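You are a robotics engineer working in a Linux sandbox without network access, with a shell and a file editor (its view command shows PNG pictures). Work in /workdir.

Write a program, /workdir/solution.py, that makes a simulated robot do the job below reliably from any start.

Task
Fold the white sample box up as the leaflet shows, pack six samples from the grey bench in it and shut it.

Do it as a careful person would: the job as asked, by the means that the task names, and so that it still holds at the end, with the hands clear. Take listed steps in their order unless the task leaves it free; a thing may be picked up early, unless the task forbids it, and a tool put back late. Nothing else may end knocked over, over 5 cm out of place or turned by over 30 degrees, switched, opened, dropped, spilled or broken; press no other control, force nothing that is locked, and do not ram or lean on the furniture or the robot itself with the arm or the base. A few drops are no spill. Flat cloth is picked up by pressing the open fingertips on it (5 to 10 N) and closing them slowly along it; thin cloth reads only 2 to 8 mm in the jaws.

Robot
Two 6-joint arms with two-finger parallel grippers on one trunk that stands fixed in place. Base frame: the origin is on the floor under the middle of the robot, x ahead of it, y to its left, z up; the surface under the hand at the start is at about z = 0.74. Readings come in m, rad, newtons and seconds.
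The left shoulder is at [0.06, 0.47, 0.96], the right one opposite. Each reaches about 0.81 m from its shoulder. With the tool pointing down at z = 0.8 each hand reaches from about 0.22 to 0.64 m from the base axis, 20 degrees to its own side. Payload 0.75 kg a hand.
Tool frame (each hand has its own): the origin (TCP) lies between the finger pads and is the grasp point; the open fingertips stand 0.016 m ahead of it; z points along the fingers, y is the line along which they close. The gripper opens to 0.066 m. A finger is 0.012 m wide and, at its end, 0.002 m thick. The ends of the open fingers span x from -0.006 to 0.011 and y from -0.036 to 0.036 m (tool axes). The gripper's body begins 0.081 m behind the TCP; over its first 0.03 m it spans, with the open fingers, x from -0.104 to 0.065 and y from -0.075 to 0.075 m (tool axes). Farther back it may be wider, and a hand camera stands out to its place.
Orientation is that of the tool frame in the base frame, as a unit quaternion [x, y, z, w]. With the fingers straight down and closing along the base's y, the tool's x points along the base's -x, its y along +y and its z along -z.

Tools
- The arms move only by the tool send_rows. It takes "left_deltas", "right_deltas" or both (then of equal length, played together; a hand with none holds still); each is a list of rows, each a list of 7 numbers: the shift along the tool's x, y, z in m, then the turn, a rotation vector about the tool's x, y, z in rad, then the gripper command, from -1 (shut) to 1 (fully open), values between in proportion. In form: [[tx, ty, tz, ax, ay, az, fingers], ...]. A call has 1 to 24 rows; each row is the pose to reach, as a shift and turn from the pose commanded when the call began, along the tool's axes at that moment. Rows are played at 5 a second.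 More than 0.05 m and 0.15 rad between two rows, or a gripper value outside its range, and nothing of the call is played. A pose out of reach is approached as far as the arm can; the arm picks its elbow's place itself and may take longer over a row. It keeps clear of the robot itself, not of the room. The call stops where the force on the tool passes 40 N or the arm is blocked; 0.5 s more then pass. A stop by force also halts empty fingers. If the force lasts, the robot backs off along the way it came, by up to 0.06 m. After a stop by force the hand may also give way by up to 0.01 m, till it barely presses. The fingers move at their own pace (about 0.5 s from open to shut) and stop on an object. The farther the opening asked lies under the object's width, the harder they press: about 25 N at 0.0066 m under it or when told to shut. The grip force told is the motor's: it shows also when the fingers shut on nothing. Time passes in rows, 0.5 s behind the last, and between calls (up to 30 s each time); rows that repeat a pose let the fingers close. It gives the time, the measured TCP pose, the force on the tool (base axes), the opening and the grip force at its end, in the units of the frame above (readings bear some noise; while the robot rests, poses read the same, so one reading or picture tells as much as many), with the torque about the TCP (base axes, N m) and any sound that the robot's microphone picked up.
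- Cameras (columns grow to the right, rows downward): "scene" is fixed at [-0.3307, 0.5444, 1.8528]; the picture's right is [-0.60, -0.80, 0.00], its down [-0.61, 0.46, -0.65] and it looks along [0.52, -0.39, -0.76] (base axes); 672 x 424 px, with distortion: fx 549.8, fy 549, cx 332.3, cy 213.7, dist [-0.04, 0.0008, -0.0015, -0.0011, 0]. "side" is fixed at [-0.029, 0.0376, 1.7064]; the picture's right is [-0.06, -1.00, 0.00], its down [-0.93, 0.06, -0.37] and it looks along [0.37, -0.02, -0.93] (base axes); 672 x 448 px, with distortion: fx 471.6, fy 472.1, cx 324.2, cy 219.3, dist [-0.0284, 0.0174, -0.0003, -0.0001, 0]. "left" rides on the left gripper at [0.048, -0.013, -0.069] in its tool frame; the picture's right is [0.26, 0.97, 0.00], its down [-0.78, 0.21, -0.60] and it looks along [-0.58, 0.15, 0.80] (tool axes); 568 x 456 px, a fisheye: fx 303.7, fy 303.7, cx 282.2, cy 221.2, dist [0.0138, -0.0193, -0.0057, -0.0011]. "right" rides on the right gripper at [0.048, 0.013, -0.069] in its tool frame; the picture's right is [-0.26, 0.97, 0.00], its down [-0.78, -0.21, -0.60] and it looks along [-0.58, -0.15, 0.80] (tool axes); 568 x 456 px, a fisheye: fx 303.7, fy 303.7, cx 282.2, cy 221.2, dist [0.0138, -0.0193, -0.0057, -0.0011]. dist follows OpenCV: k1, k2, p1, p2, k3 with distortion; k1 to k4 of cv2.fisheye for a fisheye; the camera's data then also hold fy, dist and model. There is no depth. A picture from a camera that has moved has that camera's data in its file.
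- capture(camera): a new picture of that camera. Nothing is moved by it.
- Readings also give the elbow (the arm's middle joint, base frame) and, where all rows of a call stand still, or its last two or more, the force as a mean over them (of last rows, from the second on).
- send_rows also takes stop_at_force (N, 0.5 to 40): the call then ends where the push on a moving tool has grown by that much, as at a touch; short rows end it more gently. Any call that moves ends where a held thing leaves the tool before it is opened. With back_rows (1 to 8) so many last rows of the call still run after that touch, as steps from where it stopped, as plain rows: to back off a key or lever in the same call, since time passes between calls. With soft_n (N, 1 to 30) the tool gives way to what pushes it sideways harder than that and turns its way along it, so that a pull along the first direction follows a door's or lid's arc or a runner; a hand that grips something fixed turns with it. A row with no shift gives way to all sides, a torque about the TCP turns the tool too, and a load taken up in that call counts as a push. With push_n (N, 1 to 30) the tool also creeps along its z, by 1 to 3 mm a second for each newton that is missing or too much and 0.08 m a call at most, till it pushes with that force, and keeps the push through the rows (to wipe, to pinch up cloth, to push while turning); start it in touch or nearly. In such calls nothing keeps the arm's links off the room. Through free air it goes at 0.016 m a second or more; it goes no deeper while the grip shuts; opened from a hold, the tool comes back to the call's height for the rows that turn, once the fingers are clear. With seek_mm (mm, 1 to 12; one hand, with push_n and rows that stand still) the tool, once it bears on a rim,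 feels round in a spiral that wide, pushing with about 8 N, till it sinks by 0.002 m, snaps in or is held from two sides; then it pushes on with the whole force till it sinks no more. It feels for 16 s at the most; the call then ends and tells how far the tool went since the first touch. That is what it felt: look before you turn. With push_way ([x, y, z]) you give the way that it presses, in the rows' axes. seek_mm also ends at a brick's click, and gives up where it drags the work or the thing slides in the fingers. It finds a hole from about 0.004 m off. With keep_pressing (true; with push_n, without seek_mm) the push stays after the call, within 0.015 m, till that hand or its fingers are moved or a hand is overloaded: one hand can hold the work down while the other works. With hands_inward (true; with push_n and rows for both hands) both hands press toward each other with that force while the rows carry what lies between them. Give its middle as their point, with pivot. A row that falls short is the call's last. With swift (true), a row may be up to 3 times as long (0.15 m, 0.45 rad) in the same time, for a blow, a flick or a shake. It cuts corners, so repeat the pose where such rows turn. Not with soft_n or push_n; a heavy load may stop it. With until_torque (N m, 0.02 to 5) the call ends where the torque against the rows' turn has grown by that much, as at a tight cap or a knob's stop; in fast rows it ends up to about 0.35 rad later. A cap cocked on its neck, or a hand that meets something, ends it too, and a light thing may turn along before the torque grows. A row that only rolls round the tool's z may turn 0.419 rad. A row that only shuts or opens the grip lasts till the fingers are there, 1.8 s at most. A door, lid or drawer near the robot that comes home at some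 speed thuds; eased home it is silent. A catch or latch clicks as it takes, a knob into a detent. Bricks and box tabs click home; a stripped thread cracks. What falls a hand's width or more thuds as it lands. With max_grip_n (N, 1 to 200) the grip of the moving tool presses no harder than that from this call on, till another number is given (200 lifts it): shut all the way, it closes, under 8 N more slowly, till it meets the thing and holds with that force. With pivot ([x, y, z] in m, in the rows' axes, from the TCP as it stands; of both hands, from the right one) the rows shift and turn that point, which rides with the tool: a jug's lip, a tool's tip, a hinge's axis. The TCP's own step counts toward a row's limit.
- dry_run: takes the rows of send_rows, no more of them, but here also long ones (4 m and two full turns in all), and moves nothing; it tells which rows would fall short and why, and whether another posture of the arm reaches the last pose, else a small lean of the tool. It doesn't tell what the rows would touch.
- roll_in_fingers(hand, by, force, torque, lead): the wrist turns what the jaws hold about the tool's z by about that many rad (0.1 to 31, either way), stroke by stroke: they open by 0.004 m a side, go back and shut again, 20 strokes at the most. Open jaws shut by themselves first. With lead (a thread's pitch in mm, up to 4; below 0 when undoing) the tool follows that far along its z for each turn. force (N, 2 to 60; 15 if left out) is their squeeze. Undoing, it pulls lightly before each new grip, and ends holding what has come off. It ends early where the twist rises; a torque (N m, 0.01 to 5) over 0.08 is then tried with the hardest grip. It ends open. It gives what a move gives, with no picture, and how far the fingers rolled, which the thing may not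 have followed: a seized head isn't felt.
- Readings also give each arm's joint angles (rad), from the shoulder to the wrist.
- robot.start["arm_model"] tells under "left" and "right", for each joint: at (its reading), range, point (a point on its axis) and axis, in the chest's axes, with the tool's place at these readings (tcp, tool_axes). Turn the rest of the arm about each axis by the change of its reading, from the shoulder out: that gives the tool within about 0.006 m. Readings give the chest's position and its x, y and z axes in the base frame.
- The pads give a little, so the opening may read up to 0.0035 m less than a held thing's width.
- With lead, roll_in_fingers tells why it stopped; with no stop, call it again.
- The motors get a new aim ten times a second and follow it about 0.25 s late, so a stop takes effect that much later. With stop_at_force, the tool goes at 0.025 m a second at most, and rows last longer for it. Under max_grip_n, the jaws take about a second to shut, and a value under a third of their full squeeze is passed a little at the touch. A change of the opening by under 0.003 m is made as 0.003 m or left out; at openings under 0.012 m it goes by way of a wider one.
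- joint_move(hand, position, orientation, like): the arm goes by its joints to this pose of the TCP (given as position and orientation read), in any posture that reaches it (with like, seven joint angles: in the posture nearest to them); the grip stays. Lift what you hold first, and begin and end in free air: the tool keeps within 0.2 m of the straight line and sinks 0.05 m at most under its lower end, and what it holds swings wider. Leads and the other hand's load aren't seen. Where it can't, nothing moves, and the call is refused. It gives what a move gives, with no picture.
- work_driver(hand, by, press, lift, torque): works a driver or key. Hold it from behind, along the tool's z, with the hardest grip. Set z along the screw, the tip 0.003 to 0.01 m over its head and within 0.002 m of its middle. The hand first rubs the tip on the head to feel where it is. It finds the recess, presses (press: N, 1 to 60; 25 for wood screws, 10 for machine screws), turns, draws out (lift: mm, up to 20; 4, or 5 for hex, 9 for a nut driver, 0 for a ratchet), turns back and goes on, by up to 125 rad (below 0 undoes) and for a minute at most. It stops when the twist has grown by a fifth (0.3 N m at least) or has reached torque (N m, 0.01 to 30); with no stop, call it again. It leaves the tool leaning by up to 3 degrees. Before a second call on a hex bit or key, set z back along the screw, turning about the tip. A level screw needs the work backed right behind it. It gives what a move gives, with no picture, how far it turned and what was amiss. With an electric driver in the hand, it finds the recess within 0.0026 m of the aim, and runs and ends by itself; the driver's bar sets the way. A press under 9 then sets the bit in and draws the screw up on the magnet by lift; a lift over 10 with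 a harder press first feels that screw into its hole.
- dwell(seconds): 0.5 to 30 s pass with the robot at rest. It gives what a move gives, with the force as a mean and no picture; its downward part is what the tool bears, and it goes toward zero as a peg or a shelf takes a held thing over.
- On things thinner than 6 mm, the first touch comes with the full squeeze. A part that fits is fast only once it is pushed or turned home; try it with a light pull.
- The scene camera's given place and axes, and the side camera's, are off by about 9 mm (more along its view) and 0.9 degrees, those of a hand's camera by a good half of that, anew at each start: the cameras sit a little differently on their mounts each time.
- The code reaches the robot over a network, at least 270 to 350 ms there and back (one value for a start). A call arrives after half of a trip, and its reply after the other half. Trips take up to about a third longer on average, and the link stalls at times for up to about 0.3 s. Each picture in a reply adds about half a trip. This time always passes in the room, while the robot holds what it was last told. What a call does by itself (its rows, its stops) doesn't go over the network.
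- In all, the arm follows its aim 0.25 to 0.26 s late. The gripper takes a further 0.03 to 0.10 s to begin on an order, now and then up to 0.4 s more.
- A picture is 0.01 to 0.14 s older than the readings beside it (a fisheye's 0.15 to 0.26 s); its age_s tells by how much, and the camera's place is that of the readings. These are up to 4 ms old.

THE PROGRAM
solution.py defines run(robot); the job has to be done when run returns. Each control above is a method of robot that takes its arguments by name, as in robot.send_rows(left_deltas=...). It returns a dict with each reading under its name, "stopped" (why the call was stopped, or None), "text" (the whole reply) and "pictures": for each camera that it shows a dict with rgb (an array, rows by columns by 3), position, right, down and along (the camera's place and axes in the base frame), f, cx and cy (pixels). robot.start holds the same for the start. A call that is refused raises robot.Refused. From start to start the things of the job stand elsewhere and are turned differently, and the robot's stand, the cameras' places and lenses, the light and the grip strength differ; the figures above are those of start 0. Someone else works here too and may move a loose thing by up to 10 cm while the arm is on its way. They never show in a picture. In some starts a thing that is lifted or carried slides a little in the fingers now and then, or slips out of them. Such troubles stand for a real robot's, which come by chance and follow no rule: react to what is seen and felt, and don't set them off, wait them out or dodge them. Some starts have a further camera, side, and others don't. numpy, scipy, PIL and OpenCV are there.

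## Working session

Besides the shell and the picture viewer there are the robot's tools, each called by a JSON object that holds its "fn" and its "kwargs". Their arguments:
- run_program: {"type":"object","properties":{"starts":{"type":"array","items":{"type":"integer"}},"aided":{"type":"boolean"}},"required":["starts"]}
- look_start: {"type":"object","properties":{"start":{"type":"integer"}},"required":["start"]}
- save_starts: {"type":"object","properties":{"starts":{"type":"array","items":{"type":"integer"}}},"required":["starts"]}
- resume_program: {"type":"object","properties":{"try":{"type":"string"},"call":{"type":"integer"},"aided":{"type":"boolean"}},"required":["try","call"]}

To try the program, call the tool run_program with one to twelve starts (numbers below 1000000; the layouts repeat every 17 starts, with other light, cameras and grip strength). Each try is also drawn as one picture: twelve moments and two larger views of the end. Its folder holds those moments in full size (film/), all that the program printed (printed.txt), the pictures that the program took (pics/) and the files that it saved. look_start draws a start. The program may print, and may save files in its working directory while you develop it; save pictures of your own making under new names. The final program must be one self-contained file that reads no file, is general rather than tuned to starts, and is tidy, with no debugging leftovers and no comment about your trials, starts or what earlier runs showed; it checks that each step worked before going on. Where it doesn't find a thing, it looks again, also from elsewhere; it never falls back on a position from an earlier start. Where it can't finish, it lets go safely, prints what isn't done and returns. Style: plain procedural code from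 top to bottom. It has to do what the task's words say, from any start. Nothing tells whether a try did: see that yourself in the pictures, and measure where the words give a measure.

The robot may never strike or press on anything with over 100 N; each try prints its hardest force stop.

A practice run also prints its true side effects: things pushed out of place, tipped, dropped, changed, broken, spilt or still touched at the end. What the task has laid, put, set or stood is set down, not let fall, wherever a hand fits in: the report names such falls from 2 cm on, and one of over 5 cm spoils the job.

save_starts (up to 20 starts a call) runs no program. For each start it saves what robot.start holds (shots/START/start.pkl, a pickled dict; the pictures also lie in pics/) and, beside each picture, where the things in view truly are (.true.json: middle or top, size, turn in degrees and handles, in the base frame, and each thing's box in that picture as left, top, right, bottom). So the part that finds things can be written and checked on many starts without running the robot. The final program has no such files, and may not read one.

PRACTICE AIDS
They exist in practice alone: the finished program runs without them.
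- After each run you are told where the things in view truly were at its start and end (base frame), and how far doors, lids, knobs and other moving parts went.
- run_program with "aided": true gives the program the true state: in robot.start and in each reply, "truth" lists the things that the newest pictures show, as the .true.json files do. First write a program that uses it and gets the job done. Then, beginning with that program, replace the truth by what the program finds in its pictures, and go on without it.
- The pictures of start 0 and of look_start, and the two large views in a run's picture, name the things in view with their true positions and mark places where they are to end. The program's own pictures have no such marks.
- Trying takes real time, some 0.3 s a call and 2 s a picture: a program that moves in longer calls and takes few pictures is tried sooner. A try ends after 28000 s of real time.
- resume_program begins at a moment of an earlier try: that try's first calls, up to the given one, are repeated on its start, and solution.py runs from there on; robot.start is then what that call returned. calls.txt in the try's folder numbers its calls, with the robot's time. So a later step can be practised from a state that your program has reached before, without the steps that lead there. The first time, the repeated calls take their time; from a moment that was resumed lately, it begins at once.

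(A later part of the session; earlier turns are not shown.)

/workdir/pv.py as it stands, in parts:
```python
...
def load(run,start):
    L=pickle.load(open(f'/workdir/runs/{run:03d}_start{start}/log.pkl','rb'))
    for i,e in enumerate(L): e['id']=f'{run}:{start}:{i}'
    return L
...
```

```bash
cd /workdir && cat src/e_samples.py src/h_run.py; grep -n "== pack" -A75 runs/079_start103/trace.txt | head -110 | cut -c1-200
```

```text
# ---------------------------------------------------------------- samples

def leaflet_gap(T):
    """How far the hand's body keeps from where the leaflet may stand."""
    x, y, z = put(T, BODY).T
    return np.maximum(0.585 + 0.55 * (z - BENCH) - x, -0.12 - y).min()


def in_box(T):
    return (abs(put(inv(box_pose()), T[:3, 3])[:2]) < [0.095, 0.08]).all()


def find_samples(count=6):
    """That many samples on the bench, from as many views as it takes."""
    found = []
    for x, y in ((0.46, -0.12), (0.36, -0.06), (0.56, -0.05), (0.56, -0.31), (0.42, -0.3), (0.64, -0.2), (0.46, 0.03), (0.32, -0.2), (0.32, 0.02)):
        target = np.array([x, y, BENCH])
        out = outward("right", target)
        travel("right", view_pose("right", target, 0.3, -Z + 0.1 * out, np.cross(Z, out)), JAW)
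        pic = picture("right")
        seen = [T for T in samples_in(pic) if not in_box(T)]
        found = seen + [F for F in found if not shows(pic, F) and all(np.linalg.norm(F[:3, 3] - T[:3, 3]) > 0.035 for T in seen)]
        if len(found) == count:
            return found
    raise Setback(f"I see {len(found)} samples on the bench, not {count}")


def sample_grip(sample, others, height):
    """The handiest grip on a sample, as a pose in its frame; None if it is out of reach."""
    best, grip = 0, None
    for yaw in (0, 90, 180, 270):
        for lean in range(-30, 31, 10):
            for roll in (-8, 0, 8):
                R = turn(Z, yaw) @ turn(X, lean) @ turn(Y, roll)
                G = pose_at(Z * height, -R[:, 2], R[:, 0])
                T = sample @ G
                fingers = put(T, [TIP + Y * 0.037, TIP - Y * 0.037])
                free = min([(abs(put(inv(O), fingers))[:, :2] - SAMPLE[:2] / 2).max(1).min() for O in others], default=1)
                score = 100 - abs(lean) / 2 - 2 * abs(roll) - 20 * (yaw % 180 > 0) - 5000 * max(0, 0.01 - free) - 40 * (T[0, 0] > 0)
                if score > best and min(body_gap(T), leaflet_gap(T)) > 0.015 and reach_slack("right", T) > 0.08:
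                    best, grip = score, G
    return grip


def holding():
    return 0.038 < S["reply"]["right_width"] < 0.06 and S["reply"]["right_grasp_force"] > 5


def pick(sample, grip):
    """Take a sample with the right hand, after a last look at it. False if it has gone or was missed."""
    travel("right", shifted(sample @ grip, Z * 0.06), JAW, 0.07)
    seen = [T for T in samples_in(picture("right"), 0.5) if np.linalg.norm(T[:3, 3] - sample[:3, 3]) < 0.03]
    if not seen:
        return False
    T = S["taken"] = (seen[0] if seen[0][:3, 0] @ sample[:3, 0] > 0 else seen[0] @ frame(turn(Z, 180))) @ grip
    wide = 0.056 if in_box(T) else JAW
    play({"right": toward("right", shifted(T, Z * 0.025), wide, 0.015) + [row(shifted(T, Z * up)) for up in (0.018, 0.011, 0.005, 0, 0)]})
    settle("right", T, 0.0015, 2)
    play({"right": [row(T, 0)] * 4})
    if not holding():
        play({"right": [row(T, wide)] * 2})
    return holding()


def set_down(T, height):
    """Carry the held sample to a tool pose and let go. False if it was lost on the way."""
    travel("right", shifted(T, Z * 0.012), height=height)
    held, width = holding(), S["reply"]["right_width"]
    if held:
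        play({"right": [row(shifted(T, Z * 0.005)), row(T), row(T, force=-3 * Z), row(T, force=-3 * Z)] + [row(T, min(JAW, width + 0.01))] * 3})
    return held


def park(sample, others):
    """Move a sample to a free spot on the right. Gives its new place, or None if it has to be looked for again."""
    grip = sample_grip(sample, others, 0.008)
    if grip is None:
        slide({"right": sample[:3, 3] + Z * SAMPLE[2]}, frame(p=-outward("right", sample[:3, 3]) * 0.07), 7, 0.016)
    elif pick(sample, grip):
        spots = [frame(turn(Z, yaw), [x, y, BENCH]) for y in (-0.375, -0.295) for x in (0.59, 0.51, 0.43, 0.35) for yaw in (0, 180, 90, 270)]
        place = next((P for P in spots if all(np.linalg.norm(P[:3, 3] - T[:3, 3]) > 0.072 for T in others)
                      and reach_slack("right", P @ grip) > 0.1 and (P @ grip)[0, 0] < 0.5), None)
        expect(place is not None, "there is no room to put a sample aside")
        if set_down(place @ grip, 0.045):
            return place
    return None


def clear_bench(again):
    """Put the samples aside, so that the box can come to where both hands reach it."""
    samples = find_samples()
    for _ in range(20):
        samples.sort(key=lambda T: np.linalg.norm(T[:3, 3] - [0.4, -0.35, BENCH]))
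        todo = [T for T in samples if T[1, 3] > -0.28]
        if not todo:
            S["samples"] = samples
            return
        others = [T for T in samples if T is not todo[0]]
        place = park(todo[0], others)
        samples = find_samples() if place is None else others + [place]
    raise Setback("the samples could not be put aside")


# ---------------------------------------------------------------- the job

STEPS = (("finding the blank", survey),
         ("putting the samples aside", clear_bench),
         ("starting the sides", start_sides),
         ("folding the sides up", fold_sides),
         ("turning the front ears in", fold_front_ears),
         ("rolling the front wall over", fold_front),
         ("turning the back ears in", fold_back_ears),
         ("raising the back wall", raise_lid),
         ("bending the lid's flaps", bend_lid_flaps),
         ("packing the samples", pack),
         ("shutting the lid", shut))
TRIES = 4


def stand_back():
    """Put down what is held and take both hands away."""
    if holding() and "taken" in S:
        set_down(S["taken"], 0.07)
    for hand in sorted(HANDS, key=lambda hand: hand in S["pins"]):
        let_go(hand, 0.05 * (put(where(hand), TIP)[2] < BENCH + 0.2))
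    for hand in HANDS:
        withdraw(hand)


def carry_out(step):
    """Try a step till it works. After a setback, let go and see afresh how the box stands."""
    for again in range(TRIES):
        try:
            if again:
                stand_back()
                find_box()
            step(again)
            S["doubts"] = {}
            return True
        except (Setback, S["robot"].Refused) as trouble:
            print("Setback:", trouble)
    return False


def run(robot):
    begin(robot)
    for number, (_, step) in enumerate(STEPS):
        if not carry_out(step):
            print("Not done:", ", ".join(name for name, _ in STEPS[number:]))
            break
    else:
        print("The box is folded, packed and shut.")
    try:
        stand_back()
    except (Setback, robot.Refused) as trouble:
        print("The hands could not be taken away:", trouble)
181:780 == pack 0
182-784 #339 carry_box:8 box 412,-115,-10 |r 6,-163,79 lag -1,-0,-1 w40.3 g0 F-1,0,-5
183-787 #342 look right pack:4 143/165 err 0,3,0.5  0.1s
184-799 #346 pick:8  |r 128,-161,12 lag 1,-1,-0 w65.9 g0 F1,-0,3
185-801 #347 pick:10  |r 128,-160,11 lag 0,-0,-1 w0.0 g26 F-1,-1,3
186-802 #348 pick:12  |r 127,-161,10 lag -1,-1,-2 w65.9 g0 F-3,-3,2
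187-808 #351 look right pack:4 147/166 err 0,3,0.5  0.1s
188-811 #354 look right find_astray:3 149/166 err 0,3,0.5  0.1s
189-816 #355 travel<find_astray  bw=34 |r -66,-8,152 lag -1,-1,-2 w65.9 g0 F7,12,-1
190-816 #357 look right find_astray:3 191/220 err 0,4,0.4  0.1s
191-854 #376 pick:8  |r 52,-138,12 lag -1,-1,0 w65.9 g0 F1,0,3
192-859 #379 pick:10  |r 54,-137,12 lag 1,0,0 w44.8 g34 F-1,0,1 held -0,1,3 t0
193-861 #380 carry:1  |r 55,-127,39 lag 0,-1,0 w44.8 g33 F-7,-5,2 held -0,0,3 t0
194-865 #381 carry:1  |r 55,35,42 lag -0,-0,-0 w44.8 g33 F-9,-12,1 held -0,3,2 t0
195-865 #383 look right put_in:13 92/99 err -0,3,0.4  0.1s
196-868 #384 put_in:15  |r 55,35,15 lag -0,-0,-0 w44.8 g33 F1,2,2 held -1,3,3 t0
197-870 #385 put_in:17 box 413,-115,-10 |r 54,33,63 lag 0,-2,-2 w48.8 g0 F0,1,-5
198-876 #388 look right pack:4 150/167 err -1,3,0.4  0.1s
199-888 #392 pick:8  |r 210,-151,11 lag 0,-0,-1 w65.9 g0 F1,1,3
200-890 #393 pick:10  |r 209,-151,11 lag -0,-1,-1 w45.1 g33 F-1,-1,4 held -0,2,2 t0
201-893 ## stopped in row 11 (right hand): the held thing left the tool; the commanded pose is now the measured one
202-896 #395 carry:1  |r -54,-126,36 lag -0,-0,-3 w0.0 g26 F5,5,-5
203-907 #403 look right pack:4 146/166 err -1,3,0.4  0.1s
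204-910 #406 look right find_astray:3 143/166 err -1,3,0.4  0.1s
205-914 #409 look right find_astray:3 189/217 err -1,3,0.3  0.1s
206-953 #428 pick:8  |r 106,-148,13 lag -2,-1,1 w65.9 g0 F0,2,3
207-957 #431 pick:10  |r 111,-147,13 lag 3,0,1 w44.8 g33 F7,5,-1 held 0,2,4 t1
208-961 #432 carry:1  |r -54,-127,39 lag -0,-1,-0 w44.8 g33 F5,5,-4 held 2,1,4 t1
209-964 ## stopped in row 10 (right hand): the held thing left the tool; the commanded pose is now the measured one
210-966 #434 carry:1  |r -56,35,41 lag -2,0,-1 w0.0 g26 F-4,-10,3
211-977 #442 look right pack:4 151/166 err -1,3,0.3  0.1s
212-980 #445 look right find_astray:3 142/166 err -1,3,0.4  0.1s
213-1022 #466 look right pack:4 151/169 err -1,4,0.4  0.1s
214-1025 #469 look right find_astray:3 151/168 err -1,4,0.4  0.1s
215-1067 #490 look right pack:4 145/166 err -1,4,0.4  0.1s
216-1069 #493 look right find_astray:3 146/166 err -1,4,0.4  0.1s
217-1111 #514 look right pack:4 148/166 err -1,4,0.3  0.1s
218-1114 #517 look right find_astray:3 146/166 err -1,4,0.3  0.1s
219-1156 #538 look right pack:4 146/166 err -1,4,0.3  0.1s
220-1158 #541 look right find_astray:3 145/166 err -1,4,0.3  0.1s
221-1200 #562 look right pack:4 148/168 err -1,4,0.4  0.1s
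222-1203 #565 look right find_astray:3 149/168 err -1,4,0.4  0.1s
223-1236 pack SETBACK the samples could not be packed
224-1241 #584 let_go:5  |l -160,475,241 lag 0,0,1 w65.9 g0 F-0,0,-0
225-1244 #585 let_go:5  |r -51,-66,121 lag -1,1,-1 w65.9 g0 F-1,-1,-4
226-1251 #591 look right find_box:9 208/226 err -1,4,0.3  0.1s
227:1251 == pack 1
228-1255 #594 look right pack:4 149/167 err -1,4,0.3  0.1s
229-1258 #597 look right find_astray:3 148/164 err -1,4,0.3  0.1s
230-1300 #618 look right pack:4 145/167 err -1,4,0.3  0.1s
231-1302 #621 look right find_astray:3 149/167 err -1,4,0.3  0.1s
232-1345 #642 look right pack:4 150/166 err -1,4,0.4  0.1s
233-1348 #645 look right find_astray:3 147/168 err -1,4,0.4  0.1s
234-1390 #666 look right pack:4 146/168 err -1,4,0.4  0.1s
235-1392 #669 look right find_astray:3 152/168 err -1,4,0.4  0.1s
236-1434 #690 look right pack:4 145/168 err -1,4,0.4  0.1s
237-1437 #693 look right find_astray:3 145/168 err -1,4,0.4  0.1s
238-1478 #714 look right pack:4 142/166 err -1,4,0.4  0.1s
239-1481 #717 look right find_astray:3 145/166 err -1,4,0.4  0.1s
240-1522 #738 look right pack:4 145/166 err -1,4,0.4  0.1s
241-1525 #741 look right find_astray:3 149/166 err -1,4,0.4  0.1s
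242-1566 #762 look right pack:4 143/166 err -1,4,0.4  0.1s
243-1568 #765 look right find_astray:3 148/166 err -1,4,0.4  0.1s
244-1610 #786 look right pack:4 143/167 err -1,4,0.4  0.1s
245-1612 #789 look right find_astray:3 149/167 err -1,4,0.4  0.1s
246-1653 #810 look right pack:4 149/168 err -1,4,0.4  0.1s
247-1656 #813 look right find_astray:3 149/167 err -1,4,0.4  0.1s
248-1688 pack SETBACK the samples could not be packed
249-1694 #832 let_go:5  |l -160,475,241 lag 0,0,1 w65.9 g0 F-0,-1,-1
250-1696 #833 let_go:5  |r -50,-67,121 lag -0,2,-1 w65.9 g0 F-1,-0,-5
251-1703 #839 look right find_box:9 211/228 err -1,4,0.3  0.1s
252:1703 == pack 2
253-1708 #842 look right pack:4 145/167 err -1,4,0.3  0.1s
254-1710 #845 look right find_astray:3 143/167 err -1,4,0.3  0.1s
255-1752 #866 look right pack:4 147/166 err -1,4,0.3  0.1s
256-1754 #869 look right find_astray:3 147/167 err -1,4,0.3  0.1s
257-1796 #890 look right pack:4 148/168 err -1,4,0.3  0.1s
258-1798 #893 look right find_astray:3 144/168 err -1,4,0.3  0.1s
259-1841 #914 look right pack:4 148/168 err -1,4,0.3  0.1s
260-1843 #917 look right find_astray:3 148/169 err -1,4,0.4  0.1s
261-1886 #938 look right pack:4 144/167 err -1,4,0.4  0.1s
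262-1889 #941 look right find_astray:3 147/168 err -1,4,0.4  0.1s
263-1932 #962 look right pack:4 148/167 err -1,4,0.4  0.1s
264-1935 #965 look right find_astray:3 144/168 err -1,4,0.4  0.1s
265-1978 #986 look right pack:4 146/167 err -1,4,0.4  0.1s
266-1980 #989 look right find_astray:3 147/168 err -1,4,0.4  0.1s
267-2023 #1010 look right pack:4 145/168 err -1,4,0.4  0.1s
268-2026 #1013 look right find_astray:3 145/168 err -1,4,0.4  0.1s
269-2068 #1034 look right pack:4 143/168 err -1,4,0.4  0.1s
270-2071 #1037 look right find_astray:3 149/168 err -1,4,0.3  0.1s
271-2113 #1058 look right pack:4 148/169 err -1,4,0.3  0.1s
272-2116 #1061 look right find_astray:3 147/169 err -1,4,0.3  0.1s
273-2150 pack SETBACK the samples could not be packed
274-2155 #1080 let_go:5  |l -160,475,241 lag 0,0,1 w65.9 g0 F0,-1,-1
275-2158 #1081 let_go:5  |r -49,-68,121 lag 0,1,-1 w65.9 g0 F-1,-0,-5
276-2165 #1087 look right find_box:9 212/231 err -1,4,0.3  0.1s
277:2165 == pack 3
278-2169 #1090 look right pack:4 146/167 err -1,4,0.3  0.1s
279-2172 #1093 look right find_astray:3 144/166 err -1,4,0.3  0.1s
280-2214 #1114 look right pack:4 146/168 err -1,4,0.3  0.1s
281-2217 #1117 look right find_astray:3 146/168 err -1,4,0.3  0.1s
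282-2259 #1138 look right pack:4 150/169 err -1,4,0.3  0.1s
283-2261 #1141 look right find_astray:3 147/169 err -1,4,0.3  0.1s
284-2303 #1162 look right pack:4 147/166 err -1,4,0.4  0.1s
285-2306 #1165 look right find_astray:3 144/168 err -1,4,0.4  0.1s
286-2347 #1186 look right pack:4 145/166 err -1,4,0.4  0.1s
287-2350 #1189 look right find_astray:3 145/167 err -1,4,0.4  0.1s
288-2392 #1210 look right pack:4 150/169 err -1,4,0.4  0.1s
289-2394 #1213 look right find_astray:3 147/169 err -1,4,0.4  0.1s
290-2437 #1234 look right pack:4 153/169 err -1,4,0.4  0.1s
```

```bash
cd /workdir && cat src/g_lid.py; python3 - <<'E'
exec(open('/workdir/pv.py').read())
L=load(79,103)
for e in L:
    if 335<e['call']<470: print(e['id'],e['who'],e['call'],e['pic']['camera'],[ (np.round(np.array(t['centre'])*1000).astype(int).tolist(),round(t['yaw']),t['tilt']) for t in e['samples']])
E
```

```text
# ---------------------------------------------------------------- the lid

def front_grip():
    return flipped(pose_at(on_box(0, -77.5, 20), -Z, box_way(0, 1)), X)


def grip_front():
    """The right hand holds the tray by its front wall."""
    if "right" not in S["pins"]:
        make_room("right")
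        travel("right", shifted(front_grip(), Z * 0.05), 0.04)
        look("right")
        T = front_grip()
        play({"right": toward("right", T) + [row(T)] + [row(T, 0)] * 4 + [row(T, 0, -Z * 8)] * 2})
        expect(0.006 < S["reply"]["right_width"] < 0.012, "I missed the front wall")
        keep_pressing("right")


def raise_lid(again):
    """Tip the tray so that the lid leaves the bench, slip a finger under it, and swing it up with the back wall."""
    def fork(chord, slope, depth):
        out = box_way(0, 1)
        tip = on_box(-30, 81.5, 1.5) + ray(out, chord) * 0.232 + ray(out, 180 + max(slope, chord)) * depth * MM
        return row(flipped(finger_at(tip, ray(out, 180 + slope), ray(out, 90 + slope), JAW), X), JAW)

    grip_front()
    if angle_of("back wall") < 25:
        first, top = max(12, angle_of("back wall") + 0.8 * angle_of("lid") - 2), 100 + 4 * again
        doubt(["back wall"], range(0, 60, 2))
        travel("left", *fork(first, 28, -25)[:2])
        tipped = [row(about(on_box(0, -83), box_way(1, 0), angle) @ meant("right"), 0, -Z * 8) for angle in np.linspace(0, 17 + 12 - first, 8)]
        play({"right": tipped + tipped[-1:] * 2})
        keep_pressing("right")
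        play({"left": [fork(first, 28, depth) for depth in np.linspace(-25, 45, 7)]})
        play({"right": tipped[::-1] + tipped[:1] * 2})
        keep_pressing("right")
        play({"left": [fork(*p) for p in stages((first, 28, 45), (30, 38, 50), (60, 45, 55), (top, 58, 60))]})
        play({"left": [fork(*p) for p in stages((top, 58, 60), (60, 50, 45), (45, 45, 20), (45, 45, -30), step=8)]})
        set_fold("back wall", 38, 6)
        set_fold("lid", 2, 3)
        forget_box(0.002, 1)
    inspect_lid()
    expect(angle_of("back wall") > 25, "the lid did not stay up")


def inspect_lid():
    travel("left", view_pose("left", on_box(0, 215, 100), 0.23, -Z - 0.1 * box_way(0, 1), box_way(1, 0)), JAW, 0.22)
    check_folds("left")


def bend_in_air(name, spot, along, stops):
    """Take a flap of the raised lid by its faces and carry it through (back wall, flap) angles."""
    G = pose_at(np.array([*spot, 1.5]) * MM, along, -Z)

    def grip(wall, angle, back=0.0):
        return panel(name, {"back wall": wall, name: angle}) @ G @ frame(p=-Z * back)

    travel("left", grip(angle_of("back wall"), angle_of(name), 0.05), 0.05, height=0.22)
    look("left")
    first = angle_of("back wall"), angle_of(name)
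    play({"left": [row(grip(*first, back)) for back in (0.05, 0.04, 0.03, 0.02, 0.01, 0, 0)] + [row(grip(*first), 0)] * 4})
    expect(0.0008 < S["reply"]["left_width"] < 0.005, "I missed the " + name)
    doubt([name], range(0, 70, 3))
    play({"left": [row(grip(*p)) for p in stages(first, stops[0])]})
    play({"left": [row(grip(*p)) for p in stages(*stops)] + [row(grip(*stops[1]), 0.025)] * 3 + [row(grip(*stops[1], back)) for back in (0.015, 0.03, 0.05)]})
    set_fold("back wall", 35, 4)
    set_fold("lid", angle_of("lid"), 3)
    set_fold(name, stops[1][1] - 3, 4)


def bend_lid_flaps(again):
    """The wings are bent only so far that they stay springy: their friction on the sides keeps the lid shut."""
    for name, spot, along, stops in (("left lid wing", (-117.5, 250), (0.24, -0.97, 0), ((42, 98), (42, 52))),
                                     ("right lid wing", (117.5, 250), (-0.24, -0.97, 0), ((42, 98), (42, 52))),
                                     ("lid flap", (-30, 301), (0, -1, 0), ((24, 112), (36, 60)))):
        if angle_of(name) < 38:
            grip_front()
            bend_in_air(name, spot, along, stops)
            inspect_lid()
            expect(angle_of(name) >= 38, f"the {name} did not stay bent")
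    withdraw("left")


# ---------------------------------------------------------------- packing

SLOTS = ((55, 35), (-54, 35), (0.5, 35), (55, -31), (-54, -31), (0.5, -31))


def carry_box(x, y, yaw):
    """Slide the tray by its front wall."""
    goal = frame(turn(Z, yaw), [x, y, BENCH])
    if len(between(box_pose(), goal, 0.015, 5)) > 1:
        grip_front()
        T = meant("right")
        end = goal @ inv(box_pose()) @ T
        del S["pins"]["right"]
        play({"right": [row(P, 0, -Z * 2) for P in between(T, end, 0.01, 2)] + [row(end, 0, -Z * 2)] + [row(end, 0.04)] * 3 + [row(shifted(end, Z * up)) for up in (0.02, 0.04, 0.06)]})
        set_box(goal, 0.004, 2)


def put_in(grip, x, y):
    """Carry the held sample low, lift it over the front wall and set it down, with the outer finger clear of the side. False if it was lost."""
    def pose(y, z):
        return box_pose() @ frame(p=np.array([x, y, z]) * MM) @ grip

    def carry(*stops):
        play({"right": [row(P) for A, B in zip((meant("right"),) + stops, stops) for P in between(A, B, 0.02) + [B]]})
        return holding()

    lifted = shifted(meant("right"), Z * 0.027)
    legs = [(lifted, pose(y, 30))] if in_box(lifted) else [(lifted, pose(-126, 27)), (pose(-122, 59), pose(-31, 59), pose(-31, 30), pose(y, 30))]
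    if not all(carry(*leg) for leg in legs):
        return False
    look("right")
    T, width = pose(y, 3), S["reply"]["right_width"]
    play({"right": toward("right", shifted(T, Z * 0.003), step=0.009) + [row(T), row(T)]})
    held, T = holding(), shifted(T, -box_way(1, 0) * np.sign(round(x / 50)) * 0.0015)
    play({"right": [row(T, width + 0.004)] * 3 + [row(shifted(T, Z * up)) for up in (0.005, 0.012, 0.03, 0.05)]})
    forget_box(0.002, 1)
    return held


def bare_slots(pic):
    """The places in the tray where card shows, not wood."""
    eye, warmth, bare = eye_of(pic, S["x"])[0], warmth_of(pic), set()
    whiteness = pic["grey"] / pic["white"] - warmth + np.median(warmth[pic["grey"] > 0.8 * pic["white"]])
    for x, y in SLOTS:
        spots = np.array([on_box(x + a, y + b, 21) for a in range(-14, 15, 7) for b in range(-18, 19, 6)])
        seen = sample(whiteness, project(pic, eye, spots))[~hidden(pic, eye[:3, 3], spots)]
        expect(np.isfinite(seen).sum() > 8, "I can't see into the tray")
        if np.nanmedian(seen) > 0.4:
            bare.add((x, y))
    return bare


def find_astray():
    """A sample that has fallen into the tray, as a list of one or none."""
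    for x in (0, -50):
        for T in samples_in(inspect("right", x, 0), 0.55):
            if in_box(T) and all(np.linalg.norm(T[:3, 3] - on_box(*slot)) > 0.025 for slot in S["packed"]):
                return [T]
    return []


def pack(again):
    carry_box(0.41, -0.12, -10)
    grip = flipped(pose_at(Z * 0.012, -Z, X), -Y)
    for _ in range(10):
        S["packed"] -= bare_slots(inspect("right", 0, 0))
        free = [slot for slot in SLOTS if slot not in S["packed"]]
        if not free:
            return
        if len(S["samples"]) != len(free):
            astray = find_astray()
            S["samples"] = astray + find_samples(len(free) - len(astray))
        S["samples"].sort(key=lambda T: np.linalg.norm(T[:3, 3] - on_box(0, 0)))
        sample = S["samples"].pop(0)
        if pick(sample if sample[0, 0] > 0 else sample @ frame(turn(Z, 180)), grip) and put_in(grip, *free[0]):
            S["packed"].add(free[0])
    raise Setback("the samples could not be packed")


# ---------------------------------------------------------------- shutting

def lid_at(theta, **flaps):
    """The folds when the lid stands theta degrees above the tray."""
    wall = min(90, 180 - theta - np.interp(theta, [80, 145], [10, 0]))
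    return dict(zip(LID, (wall, 180 - theta - wall)), **{name.replace("_", " "): angle for name, angle in flaps.items()})


def lid_angle():
    return 180 - angle_of("back wall") - angle_of("lid")


def set_lid(theta, spread):
    for name, angle in lid_at(theta).items():
        set_fold(name, angle, spread)


def near_corner(theta, wing, depth, slope):
    """The left fingertips astride the lid's near crease, pushing the lid."""
    folds = lid_at(theta, left_lid_wing=wing)
    inner, down = on_panel("lid", -62, 241.5, folds)
    outer = on_panel("left lid wing", -92.5 - depth, 241.5, folds)[0]
    across = unit(inner - outer)
    T = flipped(pose_at((inner + outer) / 2, -np.cross(across, np.cross(ray(box_way(0, 1), slope), across)), across), -Y)
    return row(shifted(T, -down * 0.005 * abs(T[:3, 0] @ down)), np.linalg.norm(inner - outer), down * 1.5)


def near_wing(theta, wing, push=0.0):
    """One left fingertip on the near wing, the other just over the lid."""
    folds, width = lid_at(theta, left_lid_wing=wing), 0.064
    lid, outer = panel("lid", folds), on_panel("left lid wing", -121.5, 243.5, folds)[0]
    x, y, z = put(inv(lid), outer)
    across = unit(put(lid, [x + np.sqrt(width ** 2 - (z + 0.006) ** 2), y, -0.006]) - outer)
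    T = flipped(finger_at(outer, -np.cross(across, np.cross(ray(box_way(0, 1), 62), across)), across, width), -Y)
    return row(T, width, box_way(1, 0) * push, outer)


def far_wing(theta, wing, push=0.0, back=0.0, opening=0.0):
    """The right hand's grip on the faces of the far wing."""
    G = pose_at(np.array([118.5, 246.5, 1.5]) * MM, turn(Z, -37) @ -Y, Z)
    return row(panel("right lid wing", lid_at(theta, right_lid_wing=wing)) @ G @ frame(p=-Z * back), opening, box_way(-1, 0) * push)


def front_corner(theta, flap, behind, depth, push=0.0):
    """The right fingertips astride the lid's front crease."""
    folds = lid_at(theta, lid_flap=flap)
    upper = on_panel("lid", 45, 279.5 - behind, folds)[0]
    lower, inward = on_panel("lid flap", 45, 279.5 + depth, folds)
    T = flipped(pose_at((upper + lower) / 2, np.cross(box_way(1, 0), lower - upper), lower - upper), X)
    return row(T, np.linalg.norm(lower - upper), inward * push)


def short_of(hand, way):
    """How far the fingertips are short of where they are meant to be, along a direction."""
    return (put(meant(hand), TIP) - put(where(hand), TIP)) @ way


def backstop(hand, x, y, z, lean, height):
    """Stand the fingertips against a wall, so that the tray can't slide that way."""
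    side = own_side(hand)
    T = flipped(pose_at(on_box(x, y, z), turn(box_way(-side, 0), lean) @ -Z, box_way(1, 0)), -Y)
    travel(hand, shifted(T, box_way(0, side) * 0.02), 0.05, height)
    move(hand, T, step=0.006)


def lean_lid():
    first = lid_angle() + 18
    backstop("right", 0, -86, 33, 40, 0.09)
    stops = [stop for stop in ((163, 5, 35, 42), (120, 5, 35, 45), (90, 5, 35, 55), (70, 20, 35, 60), (53, 35, 34, 62)) if stop[0] < first + 20]
    travel("left", shifted(near_corner(*stops[0])[0], box_way(0, 1) * 0.05), 0.064, height=0.17)
    play({"left": [near_corner(*p) for p in stages(*stops)]})
    set_lid(53, 2)
    forget_box(0.002, 1)
    look("left")
    move("right", shifted(meant("right"), box_way(0, -1, 1) * 0.03))


def wings_in():
    """Squeeze both wings in against each other and lower them between the sides."""
    def squeeze(*stops, step=5):
        path = stages(*stops, step=step)
        play({"left": [near_wing(p[0], p[1], p[3]) for p in path], "right": [far_wing(p[0], p[2], p[3]) for p in path]})

    travel("right", far_wing(lid_angle(), angle_of("right lid wing"), 0, 0.06)[0], 0.04, height=0.06)
    look("right")
    theta, wing, push = lid_angle(), angle_of("right lid wing"), 5.0
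    play({"right": [far_wing(theta, wing, 0, back, 0.04) for back in (0.05, 0.04, 0.03, 0.02, 0.01, 0, 0)] + [far_wing(theta, wing)] * 4})
    expect(0.0008 < S["reply"]["right_width"] < 0.005, "I missed the far wing")
    move("left", *near_wing(theta, 40)[:2], 0.005)
    squeeze((theta, 40, wing, 0), (53, 50, 60, 0), (53, 98, 95, push))
    for high, low in ((53, 53), (53, 53), (53, 48), (48, 44), (44, 39), (39, 34)):
        before, push = push, np.clip(push + 300 * (short_of("left", box_way(1, 0)) + short_of("right", box_way(-1, 0))), 2, 12)
        squeeze((high, 98, 95, before), (low, 98, 95, push), (low, 98, 95, push), step=2.5)
    squeeze((34, 98, 95, push), (34, 88, 90, 0.7 * push), (34, 80, 88, 0))
    astride_lid = near_corner(34, 55, 30, 60)
    play({"left": toward("left", *astride_lid[:2], 0.005) + [astride_lid]})
    play({"right": [far_wing(34, 90, 0, back, 0.008) for back in (0, 0, 0, 0.01, 0.025, 0.05, 0.075)]})
    play({"left": [near_corner(*p) for p in stages((34, 55, 30, 60), (22, 55, 26, 58), step=3)]})
    set_lid(22, 2)
    for name in WINGS:
        set_fold(name, 88, 3)
    forget_box(0.003, 1.5)
    look("right")


def on_lid(theta, lean, force=0.0, up=0.0):
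    """One right fingertip on the lid, near its front crease."""
    spot = on_panel("lid", 45, 253.5, lid_at(theta))[0] + Z * up
    return row(flipped(finger_at(spot, ray(box_way(0, 1), 270 + lean), box_way(0, -1), 0.05), X), 0.05, -Z * force, spot)


def press_home(rows):
    play({"right": rows + [on_lid(0, -5, force) for force in (4, 8, 12, 12)]})
    play({"right": [on_lid(0, -5, force) for force in (6, 0)] + [on_lid(0, -5, 0, up) for up in (0.005, 0.02, 0.06)]})
    set_lid(0, 2)


def tuck_in():
    """Bend the lid's flap down behind the front wall and press the lid home."""
    T, opening, _ = front_corner(22, 45, 30, 28)
    travel("right", shifted(T, Z * 0.03), opening, height=0.14)
    move("right", T, step=0.008)
    move("left", shifted(meant("left"), box_way(0, 0.7, 1) * 0.05))
    backstop("left", -20, 86, 36, 45, 0.11)
    play({"right": [front_corner(*p) for p in stages((22, 45, 30, 28, 0), (22, 56, 30, 27, 0), (21, 108, 26, 24, 7))]})
    play({"right": [front_corner(*p) for p in stages((21, 108, 26, 24, 7), (9, 106, 26, 21, 7), step=2)]})
    press_home([on_lid(*p) for p in stages((9, 35), (8, 5), (0, -5), step=4)])
    move("left", shifted(meant("left"), box_way(0, 1, 1) * 0.05))
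    set_fold("lid flap", 89, 2)
    forget_box(0.008, 3)


def shut(again):
    if lid_angle() > 100:
        carry_box(0.41, -0.12, -10)
    flaps = WINGS + ["lid flap"]
    doubt(LID + flaps, stages((30, 0, 48, 48, 56), (50, 25, 48, 48, 56), (52, 55, 50, 50, 56), (90, 50, 88, 88, 56), (90, 80, 88, 88, 70), (90, 92, 88, 88, 88), step=3))
    if lid_angle() > 45:
        lean_lid()
        wings_in()
    for name in flaps:
        doubt([name], [*range(-5, 25, 5), 88])
    if lid_angle() > 14:
        tuck_in()
    else:
        travel("right", *on_lid(16, -5)[:2], height=0.12)
        press_home([on_lid(theta, -5) for theta in range(14, -1, -2)])
    withdraw("left")
    travel("right", view_pose("right", on_box(0, -20, 45), 0.23, box_way(0.5, 0, -1), box_way(0, 1)), JAW, 0.12)
    check_folds("right")
    expect(lid_angle() < 4 + again, "the lid is not down")
    expect(min(map(angle_of, flaps)) > 50, "a flap of the lid is outside the tray")
79:103:62 inspect_lid:2 337 left [([590, -376, 749], 177, 0), ([513, -376, 749], 179, 0), ([432, -376, 749], 178, 0), ([352, -375, 749], 180, 0), ([592, -299, 749], -179, 0), ([510, -294, 749], 179, 0)]
79:103:63 pack:4 342 right [([590, -376, 749], 177, 0), ([513, -376, 749], 179, 0), ([432, -376, 749], 178, 0), ([352, -375, 749], 180, 0), ([592, -299, 749], -179, 0), ([510, -294, 749], 179, 0)]
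79:103:64 pick:3 345 right [([590, -376, 749], 177, 0), ([513, -376, 749], 179, 0), ([432, -376, 749], 178, 0), ([352, -375, 749], 180, 0), ([592, -299, 749], -179, 0), ([510, -294, 749], 179, 0)]
79:103:65 pack:4 351 right [([590, -376, 749], 177, 0), ([513, -376, 749], 179, 0), ([432, -376, 749], 178, 0), ([352, -375, 749], 180, 0), ([592, -299, 749], -179, 0), ([441, -258, 749], 177, 0)]
79:103:66 find_astray:3 354 right [([590, -376, 749], 177, 0), ([513, -376, 749], 179, 0), ([432, -376, 749], 178, 0), ([352, -375, 749], 180, 0), ([592, -299, 749], -179, 0), ([441, -258, 749], 177, 0)]
79:103:67 find_astray:3 357 right [([590, -376, 749], 177, 0), ([513, -376, 749], 179, 0), ([432, -376, 749], 178, 0), ([352, -375, 749], 180, 0), ([592, -299, 749], -179, 0), ([441, -258, 749], 177, 0)]
79:103:68 find_samples:7 360 right [([590, -376, 749], 177, 0), ([513, -376, 749], 179, 0), ([432, -376, 749], 178, 0), ([352, -375, 749], 180, 0), ([592, -299, 749], -179, 0), ([441, -258, 749], 177, 0)]
79:103:69 find_samples:7 363 right [([590, -376, 749], 177, 0), ([513, -376, 749], 179, 0), ([432, -376, 749], 178, 0), ([352, -375, 749], 180, 0), ([592, -299, 749], -179, 0), ([441, -258, 749], 177, 0)]
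79:103:70 find_samples:7 366 right [([590, -376, 749], 177, 0), ([513, -376, 749], 179, 0), ([432, -376, 749], 178, 0), ([352, -375, 749], 180, 0), ([592, -299, 749], -179, 0), ([441, -258, 749], 177, 0)]
79:103:71 find_samples:7 369 right [([590, -376, 749], 177, 0), ([513, -376, 749], 179, 0), ([432, -376, 749], 178, 0), ([352, -375, 749], 180, 0), ([592, -299, 749], -179, 0), ([441, -258, 749], 177, 0)]
79:103:72 find_samples:7 372 right [([590, -376, 749], 177, 0), ([513, -376, 749], 179, 0), ([432, -376, 749], 178, 0), ([352, -375, 749], 180, 0), ([592, -299, 749], -179, 0), ([441, -258, 749], 177, 0)]
79:103:73 pick:3 375 right [([590, -376, 749], 177, 0), ([513, -376, 749], 179, 0), ([432, -376, 749], 178, 0), ([352, -375, 749], 180, 0), ([592, -299, 749], -179, 0), ([441, -258, 749], 177, 0)]
79:103:74 put_in:13 383 right [([590, -376, 749], 177, 0), ([513, -376, 749], 179, 0), ([432, -376, 749], 178, 0), ([352, -375, 749], 180, 0), ([592, -299, 749], -179, 0), ([471, -90, 780], 168, 0)]
79:103:75 pack:4 388 right [([590, -376, 749], 177, 0), ([513, -376, 749], 179, 0), ([432, -376, 749], 178, 0), ([352, -375, 749], 180, 0), ([592, -299, 749], -179, 0), ([469, -91, 752], 168, 0)]
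79:103:76 pick:3 391 right [([590, -376, 749], 177, 0), ([513, -376, 749], 179, 0), ([432, -376, 749], 178, 0), ([352, -375, 749], 180, 0), ([592, -299, 749], -179, 0), ([469, -91, 752], 168, 0)]
79:103:77 pack:4 403 right [([590, -376, 749], 177, 0), ([513, -376, 749], 179, 0), ([432, -376, 749], 178, 0), ([352, -375, 749], 180, 0), ([491, -278, 749], -179, 0), ([469, -91, 752], 168, 0)]
79:103:78 find_astray:3 406 right [([590, -376, 749], 177, 0), ([513, -376, 749], 179, 0), ([432, -376, 749], 178, 0), ([352, -375, 749], 180, 0), ([491, -278, 749], -179, 0), ([469, -91, 752], 168, 0)]
79:103:79 find_astray:3 409 right [([590, -376, 749], 177, 0), ([513, -376, 749], 179, 0), ([432, -376, 749], 178, 0), ([352, -375, 749], 180, 0), ([491, -278, 749], -179, 0), ([469, -91, 752], 168, 0)]
79:103:80 find_samples:7 412 right [([590, -376, 749], 177, 0), ([513, -376, 749], 179, 0), ([432, -376, 749], 178, 0), ([352, -375, 749], 180, 0), ([491, -278, 749], -179, 0), ([469, -91, 752], 168, 0)]
79:103:81 find_samples:7 415 right [([590, -376, 749], 177, 0), ([513, -376, 749], 179, 0), ([432, -376, 749], 178, 0), ([352, -375, 749], 180, 0), ([491, -278, 749], -179, 0), ([469, -91, 752], 168, 0)]
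79:103:82 find_samples:7 418 right [([590, -376, 749], 177, 0), ([513, -376, 749], 179, 0), ([432, -376, 749], 178, 0), ([352, -375, 749], 180, 0), ([491, -278, 749], -179, 0), ([469, -91, 752], 168, 0)]
79:103:83 find_samples:7 421 right [([590, -376, 749], 177, 0), ([513, -376, 749], 179, 0), ([432, -376, 749], 178, 0), ([352, -375, 749], 180, 0), ([491, -278, 749], -179, 0), ([469, -91, 752], 168, 0)]
79:103:84 find_samples:7 424 right [([590, -376, 749], 177, 0), ([513, -376, 749], 179, 0), ([432, -376, 749], 178, 0), ([352, -375, 749], 180, 0), ([491, -278, 749], -179, 0), ([469, -91, 752], 168, 0)]
79:103:85 pick:3 427 right [([590, -376, 749], 177, 0), ([513, -376, 749], 179, 0), ([432, -376, 749], 178, 0), ([352, -375, 749], 180, 0), ([491, -278, 749], -179, 0), ([469, -91, 752], 168, 0)]
79:103:86 pack:4 442 right [([590, -376, 749], 177, 0), ([513, -376, 749], 179, 0), ([432, -376, 749], 178, 0), ([352, -375, 749], 180, 0), ([353, -153, 770], 168, 49), ([469, -91, 752], 168, 0)]
79:103:87 find_astray:3 445 right [([590, -376, 749], 177, 0), ([513, -376, 749], 179, 0), ([432, -376, 749], 178, 0), ([352, -375, 749], 180, 0), ([353, -153, 770], 168, 49), ([469, -91, 752], 168, 0)]
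79:103:88 find_samples:7 448 right [([590, -376, 749], 177, 0), ([513, -376, 749], 179, 0), ([432, -376, 749], 178, 0), ([352, -375, 749], 180, 0), ([353, -153, 770], 168, 49), ([469, -91, 752], 168, 0)]
79:103:89 find_samples:7 451 right [([590, -376, 749], 177, 0), ([513, -376, 749], 179, 0), ([432, -376, 749], 178, 0), ([352, -375, 749], 180, 0), ([353, -153, 770], 168, 49), ([469, -91, 752], 168, 0)]
79:103:90 find_samples:7 454 right [([590, -376, 749], 177, 0), ([513, -376, 749], 179, 0), ([432, -376, 749], 178, 0), ([352, -375, 749], 180, 0), ([353, -153, 770], 168, 49), ([469, -91, 752], 168, 0)]
79:103:91 find_samples:7 457 right [([590, -376, 749], 177, 0), ([513, -376, 749], 179, 0), ([432, -376, 749], 178, 0), ([352, -375, 749], 180, 0), ([353, -153, 770], 168, 49), ([469, -91, 752], 168, 0)]
79:103:92 find_samples:7 460 right [([590, -376, 749], 177, 0), ([513, -376, 749], 179, 0), ([432, -376, 749], 178, 0), ([352, -375, 749], 180, 0), ([353, -153, 770], 168, 49), ([469, -91, 752], 168, 0)]
79:103:93 pick:3 463 right [([590, -376, 749], 177, 0), ([513, -376, 749], 179, 0), ([432, -376, 749], 178, 0), ([352, -375, 749], 180, 0), ([353, -153, 770], 168, 49), ([469, -91, 752], 168, 0)]
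79:103:94 pack:4 466 right [([590, -376, 749], 177, 0), ([513, -376, 749], 179, 0), ([432, -376, 749], 178, 0), ([352, -375, 749], 180, 0), ([353, -153, 770], 168, 49), ([469, -91, 752], 168, 0)]
79:103:95 find_astray:3 469 right [([590, -376, 749], 177, 0), ([513, -376, 749], 179, 0), ([432, -376, 749], 178, 0), ([352, -375, 749], 180, 0), ([353, -153, 770], 168, 49), ([469, -91, 752], 168, 0)]
```

```bash
cd /workdir && cat tmp/w.py; python3 tmp/w.py 2 1.2 79:103:86 79:103:87 79:103:93 79:103:88; cat runs/079_start103/calls.txt | sed -n 428,436p | cut -c1-200
```

```text
# draw found samples (green) and true ones (red): tmp/w.py COLS SCALE ids
exec(open('/workdir/pv.py').read())
ims=[]; cache={}
for id in sys.argv[3:]:
    r,s,i=map(int,id.split(':'))
    if (r,s) not in cache: cache[r,s]=load(r,s)
    e=cache[r,s][i]; pic=setup(e); im=draw(pic,None,id+' '+e['who']); eye=eye_of(pic,S['x'])[0]
    F=samples_in(pic)
    for T in F:
        p=project(pic,eye,put(T,SAMPLE*[(-.5,-.5,1),(.5,-.5,1),(.5,.5,1),(-.5,.5,1)]))
        if np.isfinite(p).all(): cv2.polylines(im,[p.astype(np.int32)],True,(0,255,0),1)
    print(id,[tuple(np.round(T[:2,3]*1000).astype(int).tolist()) for T in F],'true',[(tuple(np.round(np.array(t['centre'])*1000).astype(int).tolist()),t['tilt']) for t in e['samples']])
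    ims.append(im)
sheet(ims,int(sys.argv[1]),float(sys.argv[2]))
79:103:86 [(466, -88)] true [((590, -376, 749), 0), ((513, -376, 749), 0), ((432, -376, 749), 0), ((352, -375, 749), 0), ((353, -153, 770), 49), ((469, -91, 752), 0)]
79:103:87 [(466, -88)] true [((590, -376, 749), 0), ((513, -376, 749), 0), ((432, -376, 749), 0), ((352, -375, 749), 0), ((353, -153, 770), 49), ((469, -91, 752), 0)]
79:103:93 [(352, -376)] true [((590, -376, 749), 0), ((513, -376, 749), 0), ((432, -376, 749), 0), ((352, -375, 749), 0), ((353, -153, 770), 49), ((469, -91, 752), 0)]
79:103:88 [(510, -372), (468, -88), (352, -166)] true [((590, -376, 749), 0), ((513, -376, 749), 0), ((432, -376, 749), 0), ((352, -375, 749), 0), ((353, -153, 770), 49), ((469, -91, 752), 0)]
428 953.0 s send_rows
429 954.3 s send_rows
430 955.5 s send_rows
431 957.2 s send_rows
432 960.7 s send_rows
433 963.7 s send_rows
434 966.4 s send_rows
435 967.4 s send_rows
436 968.5 s joint_move
```

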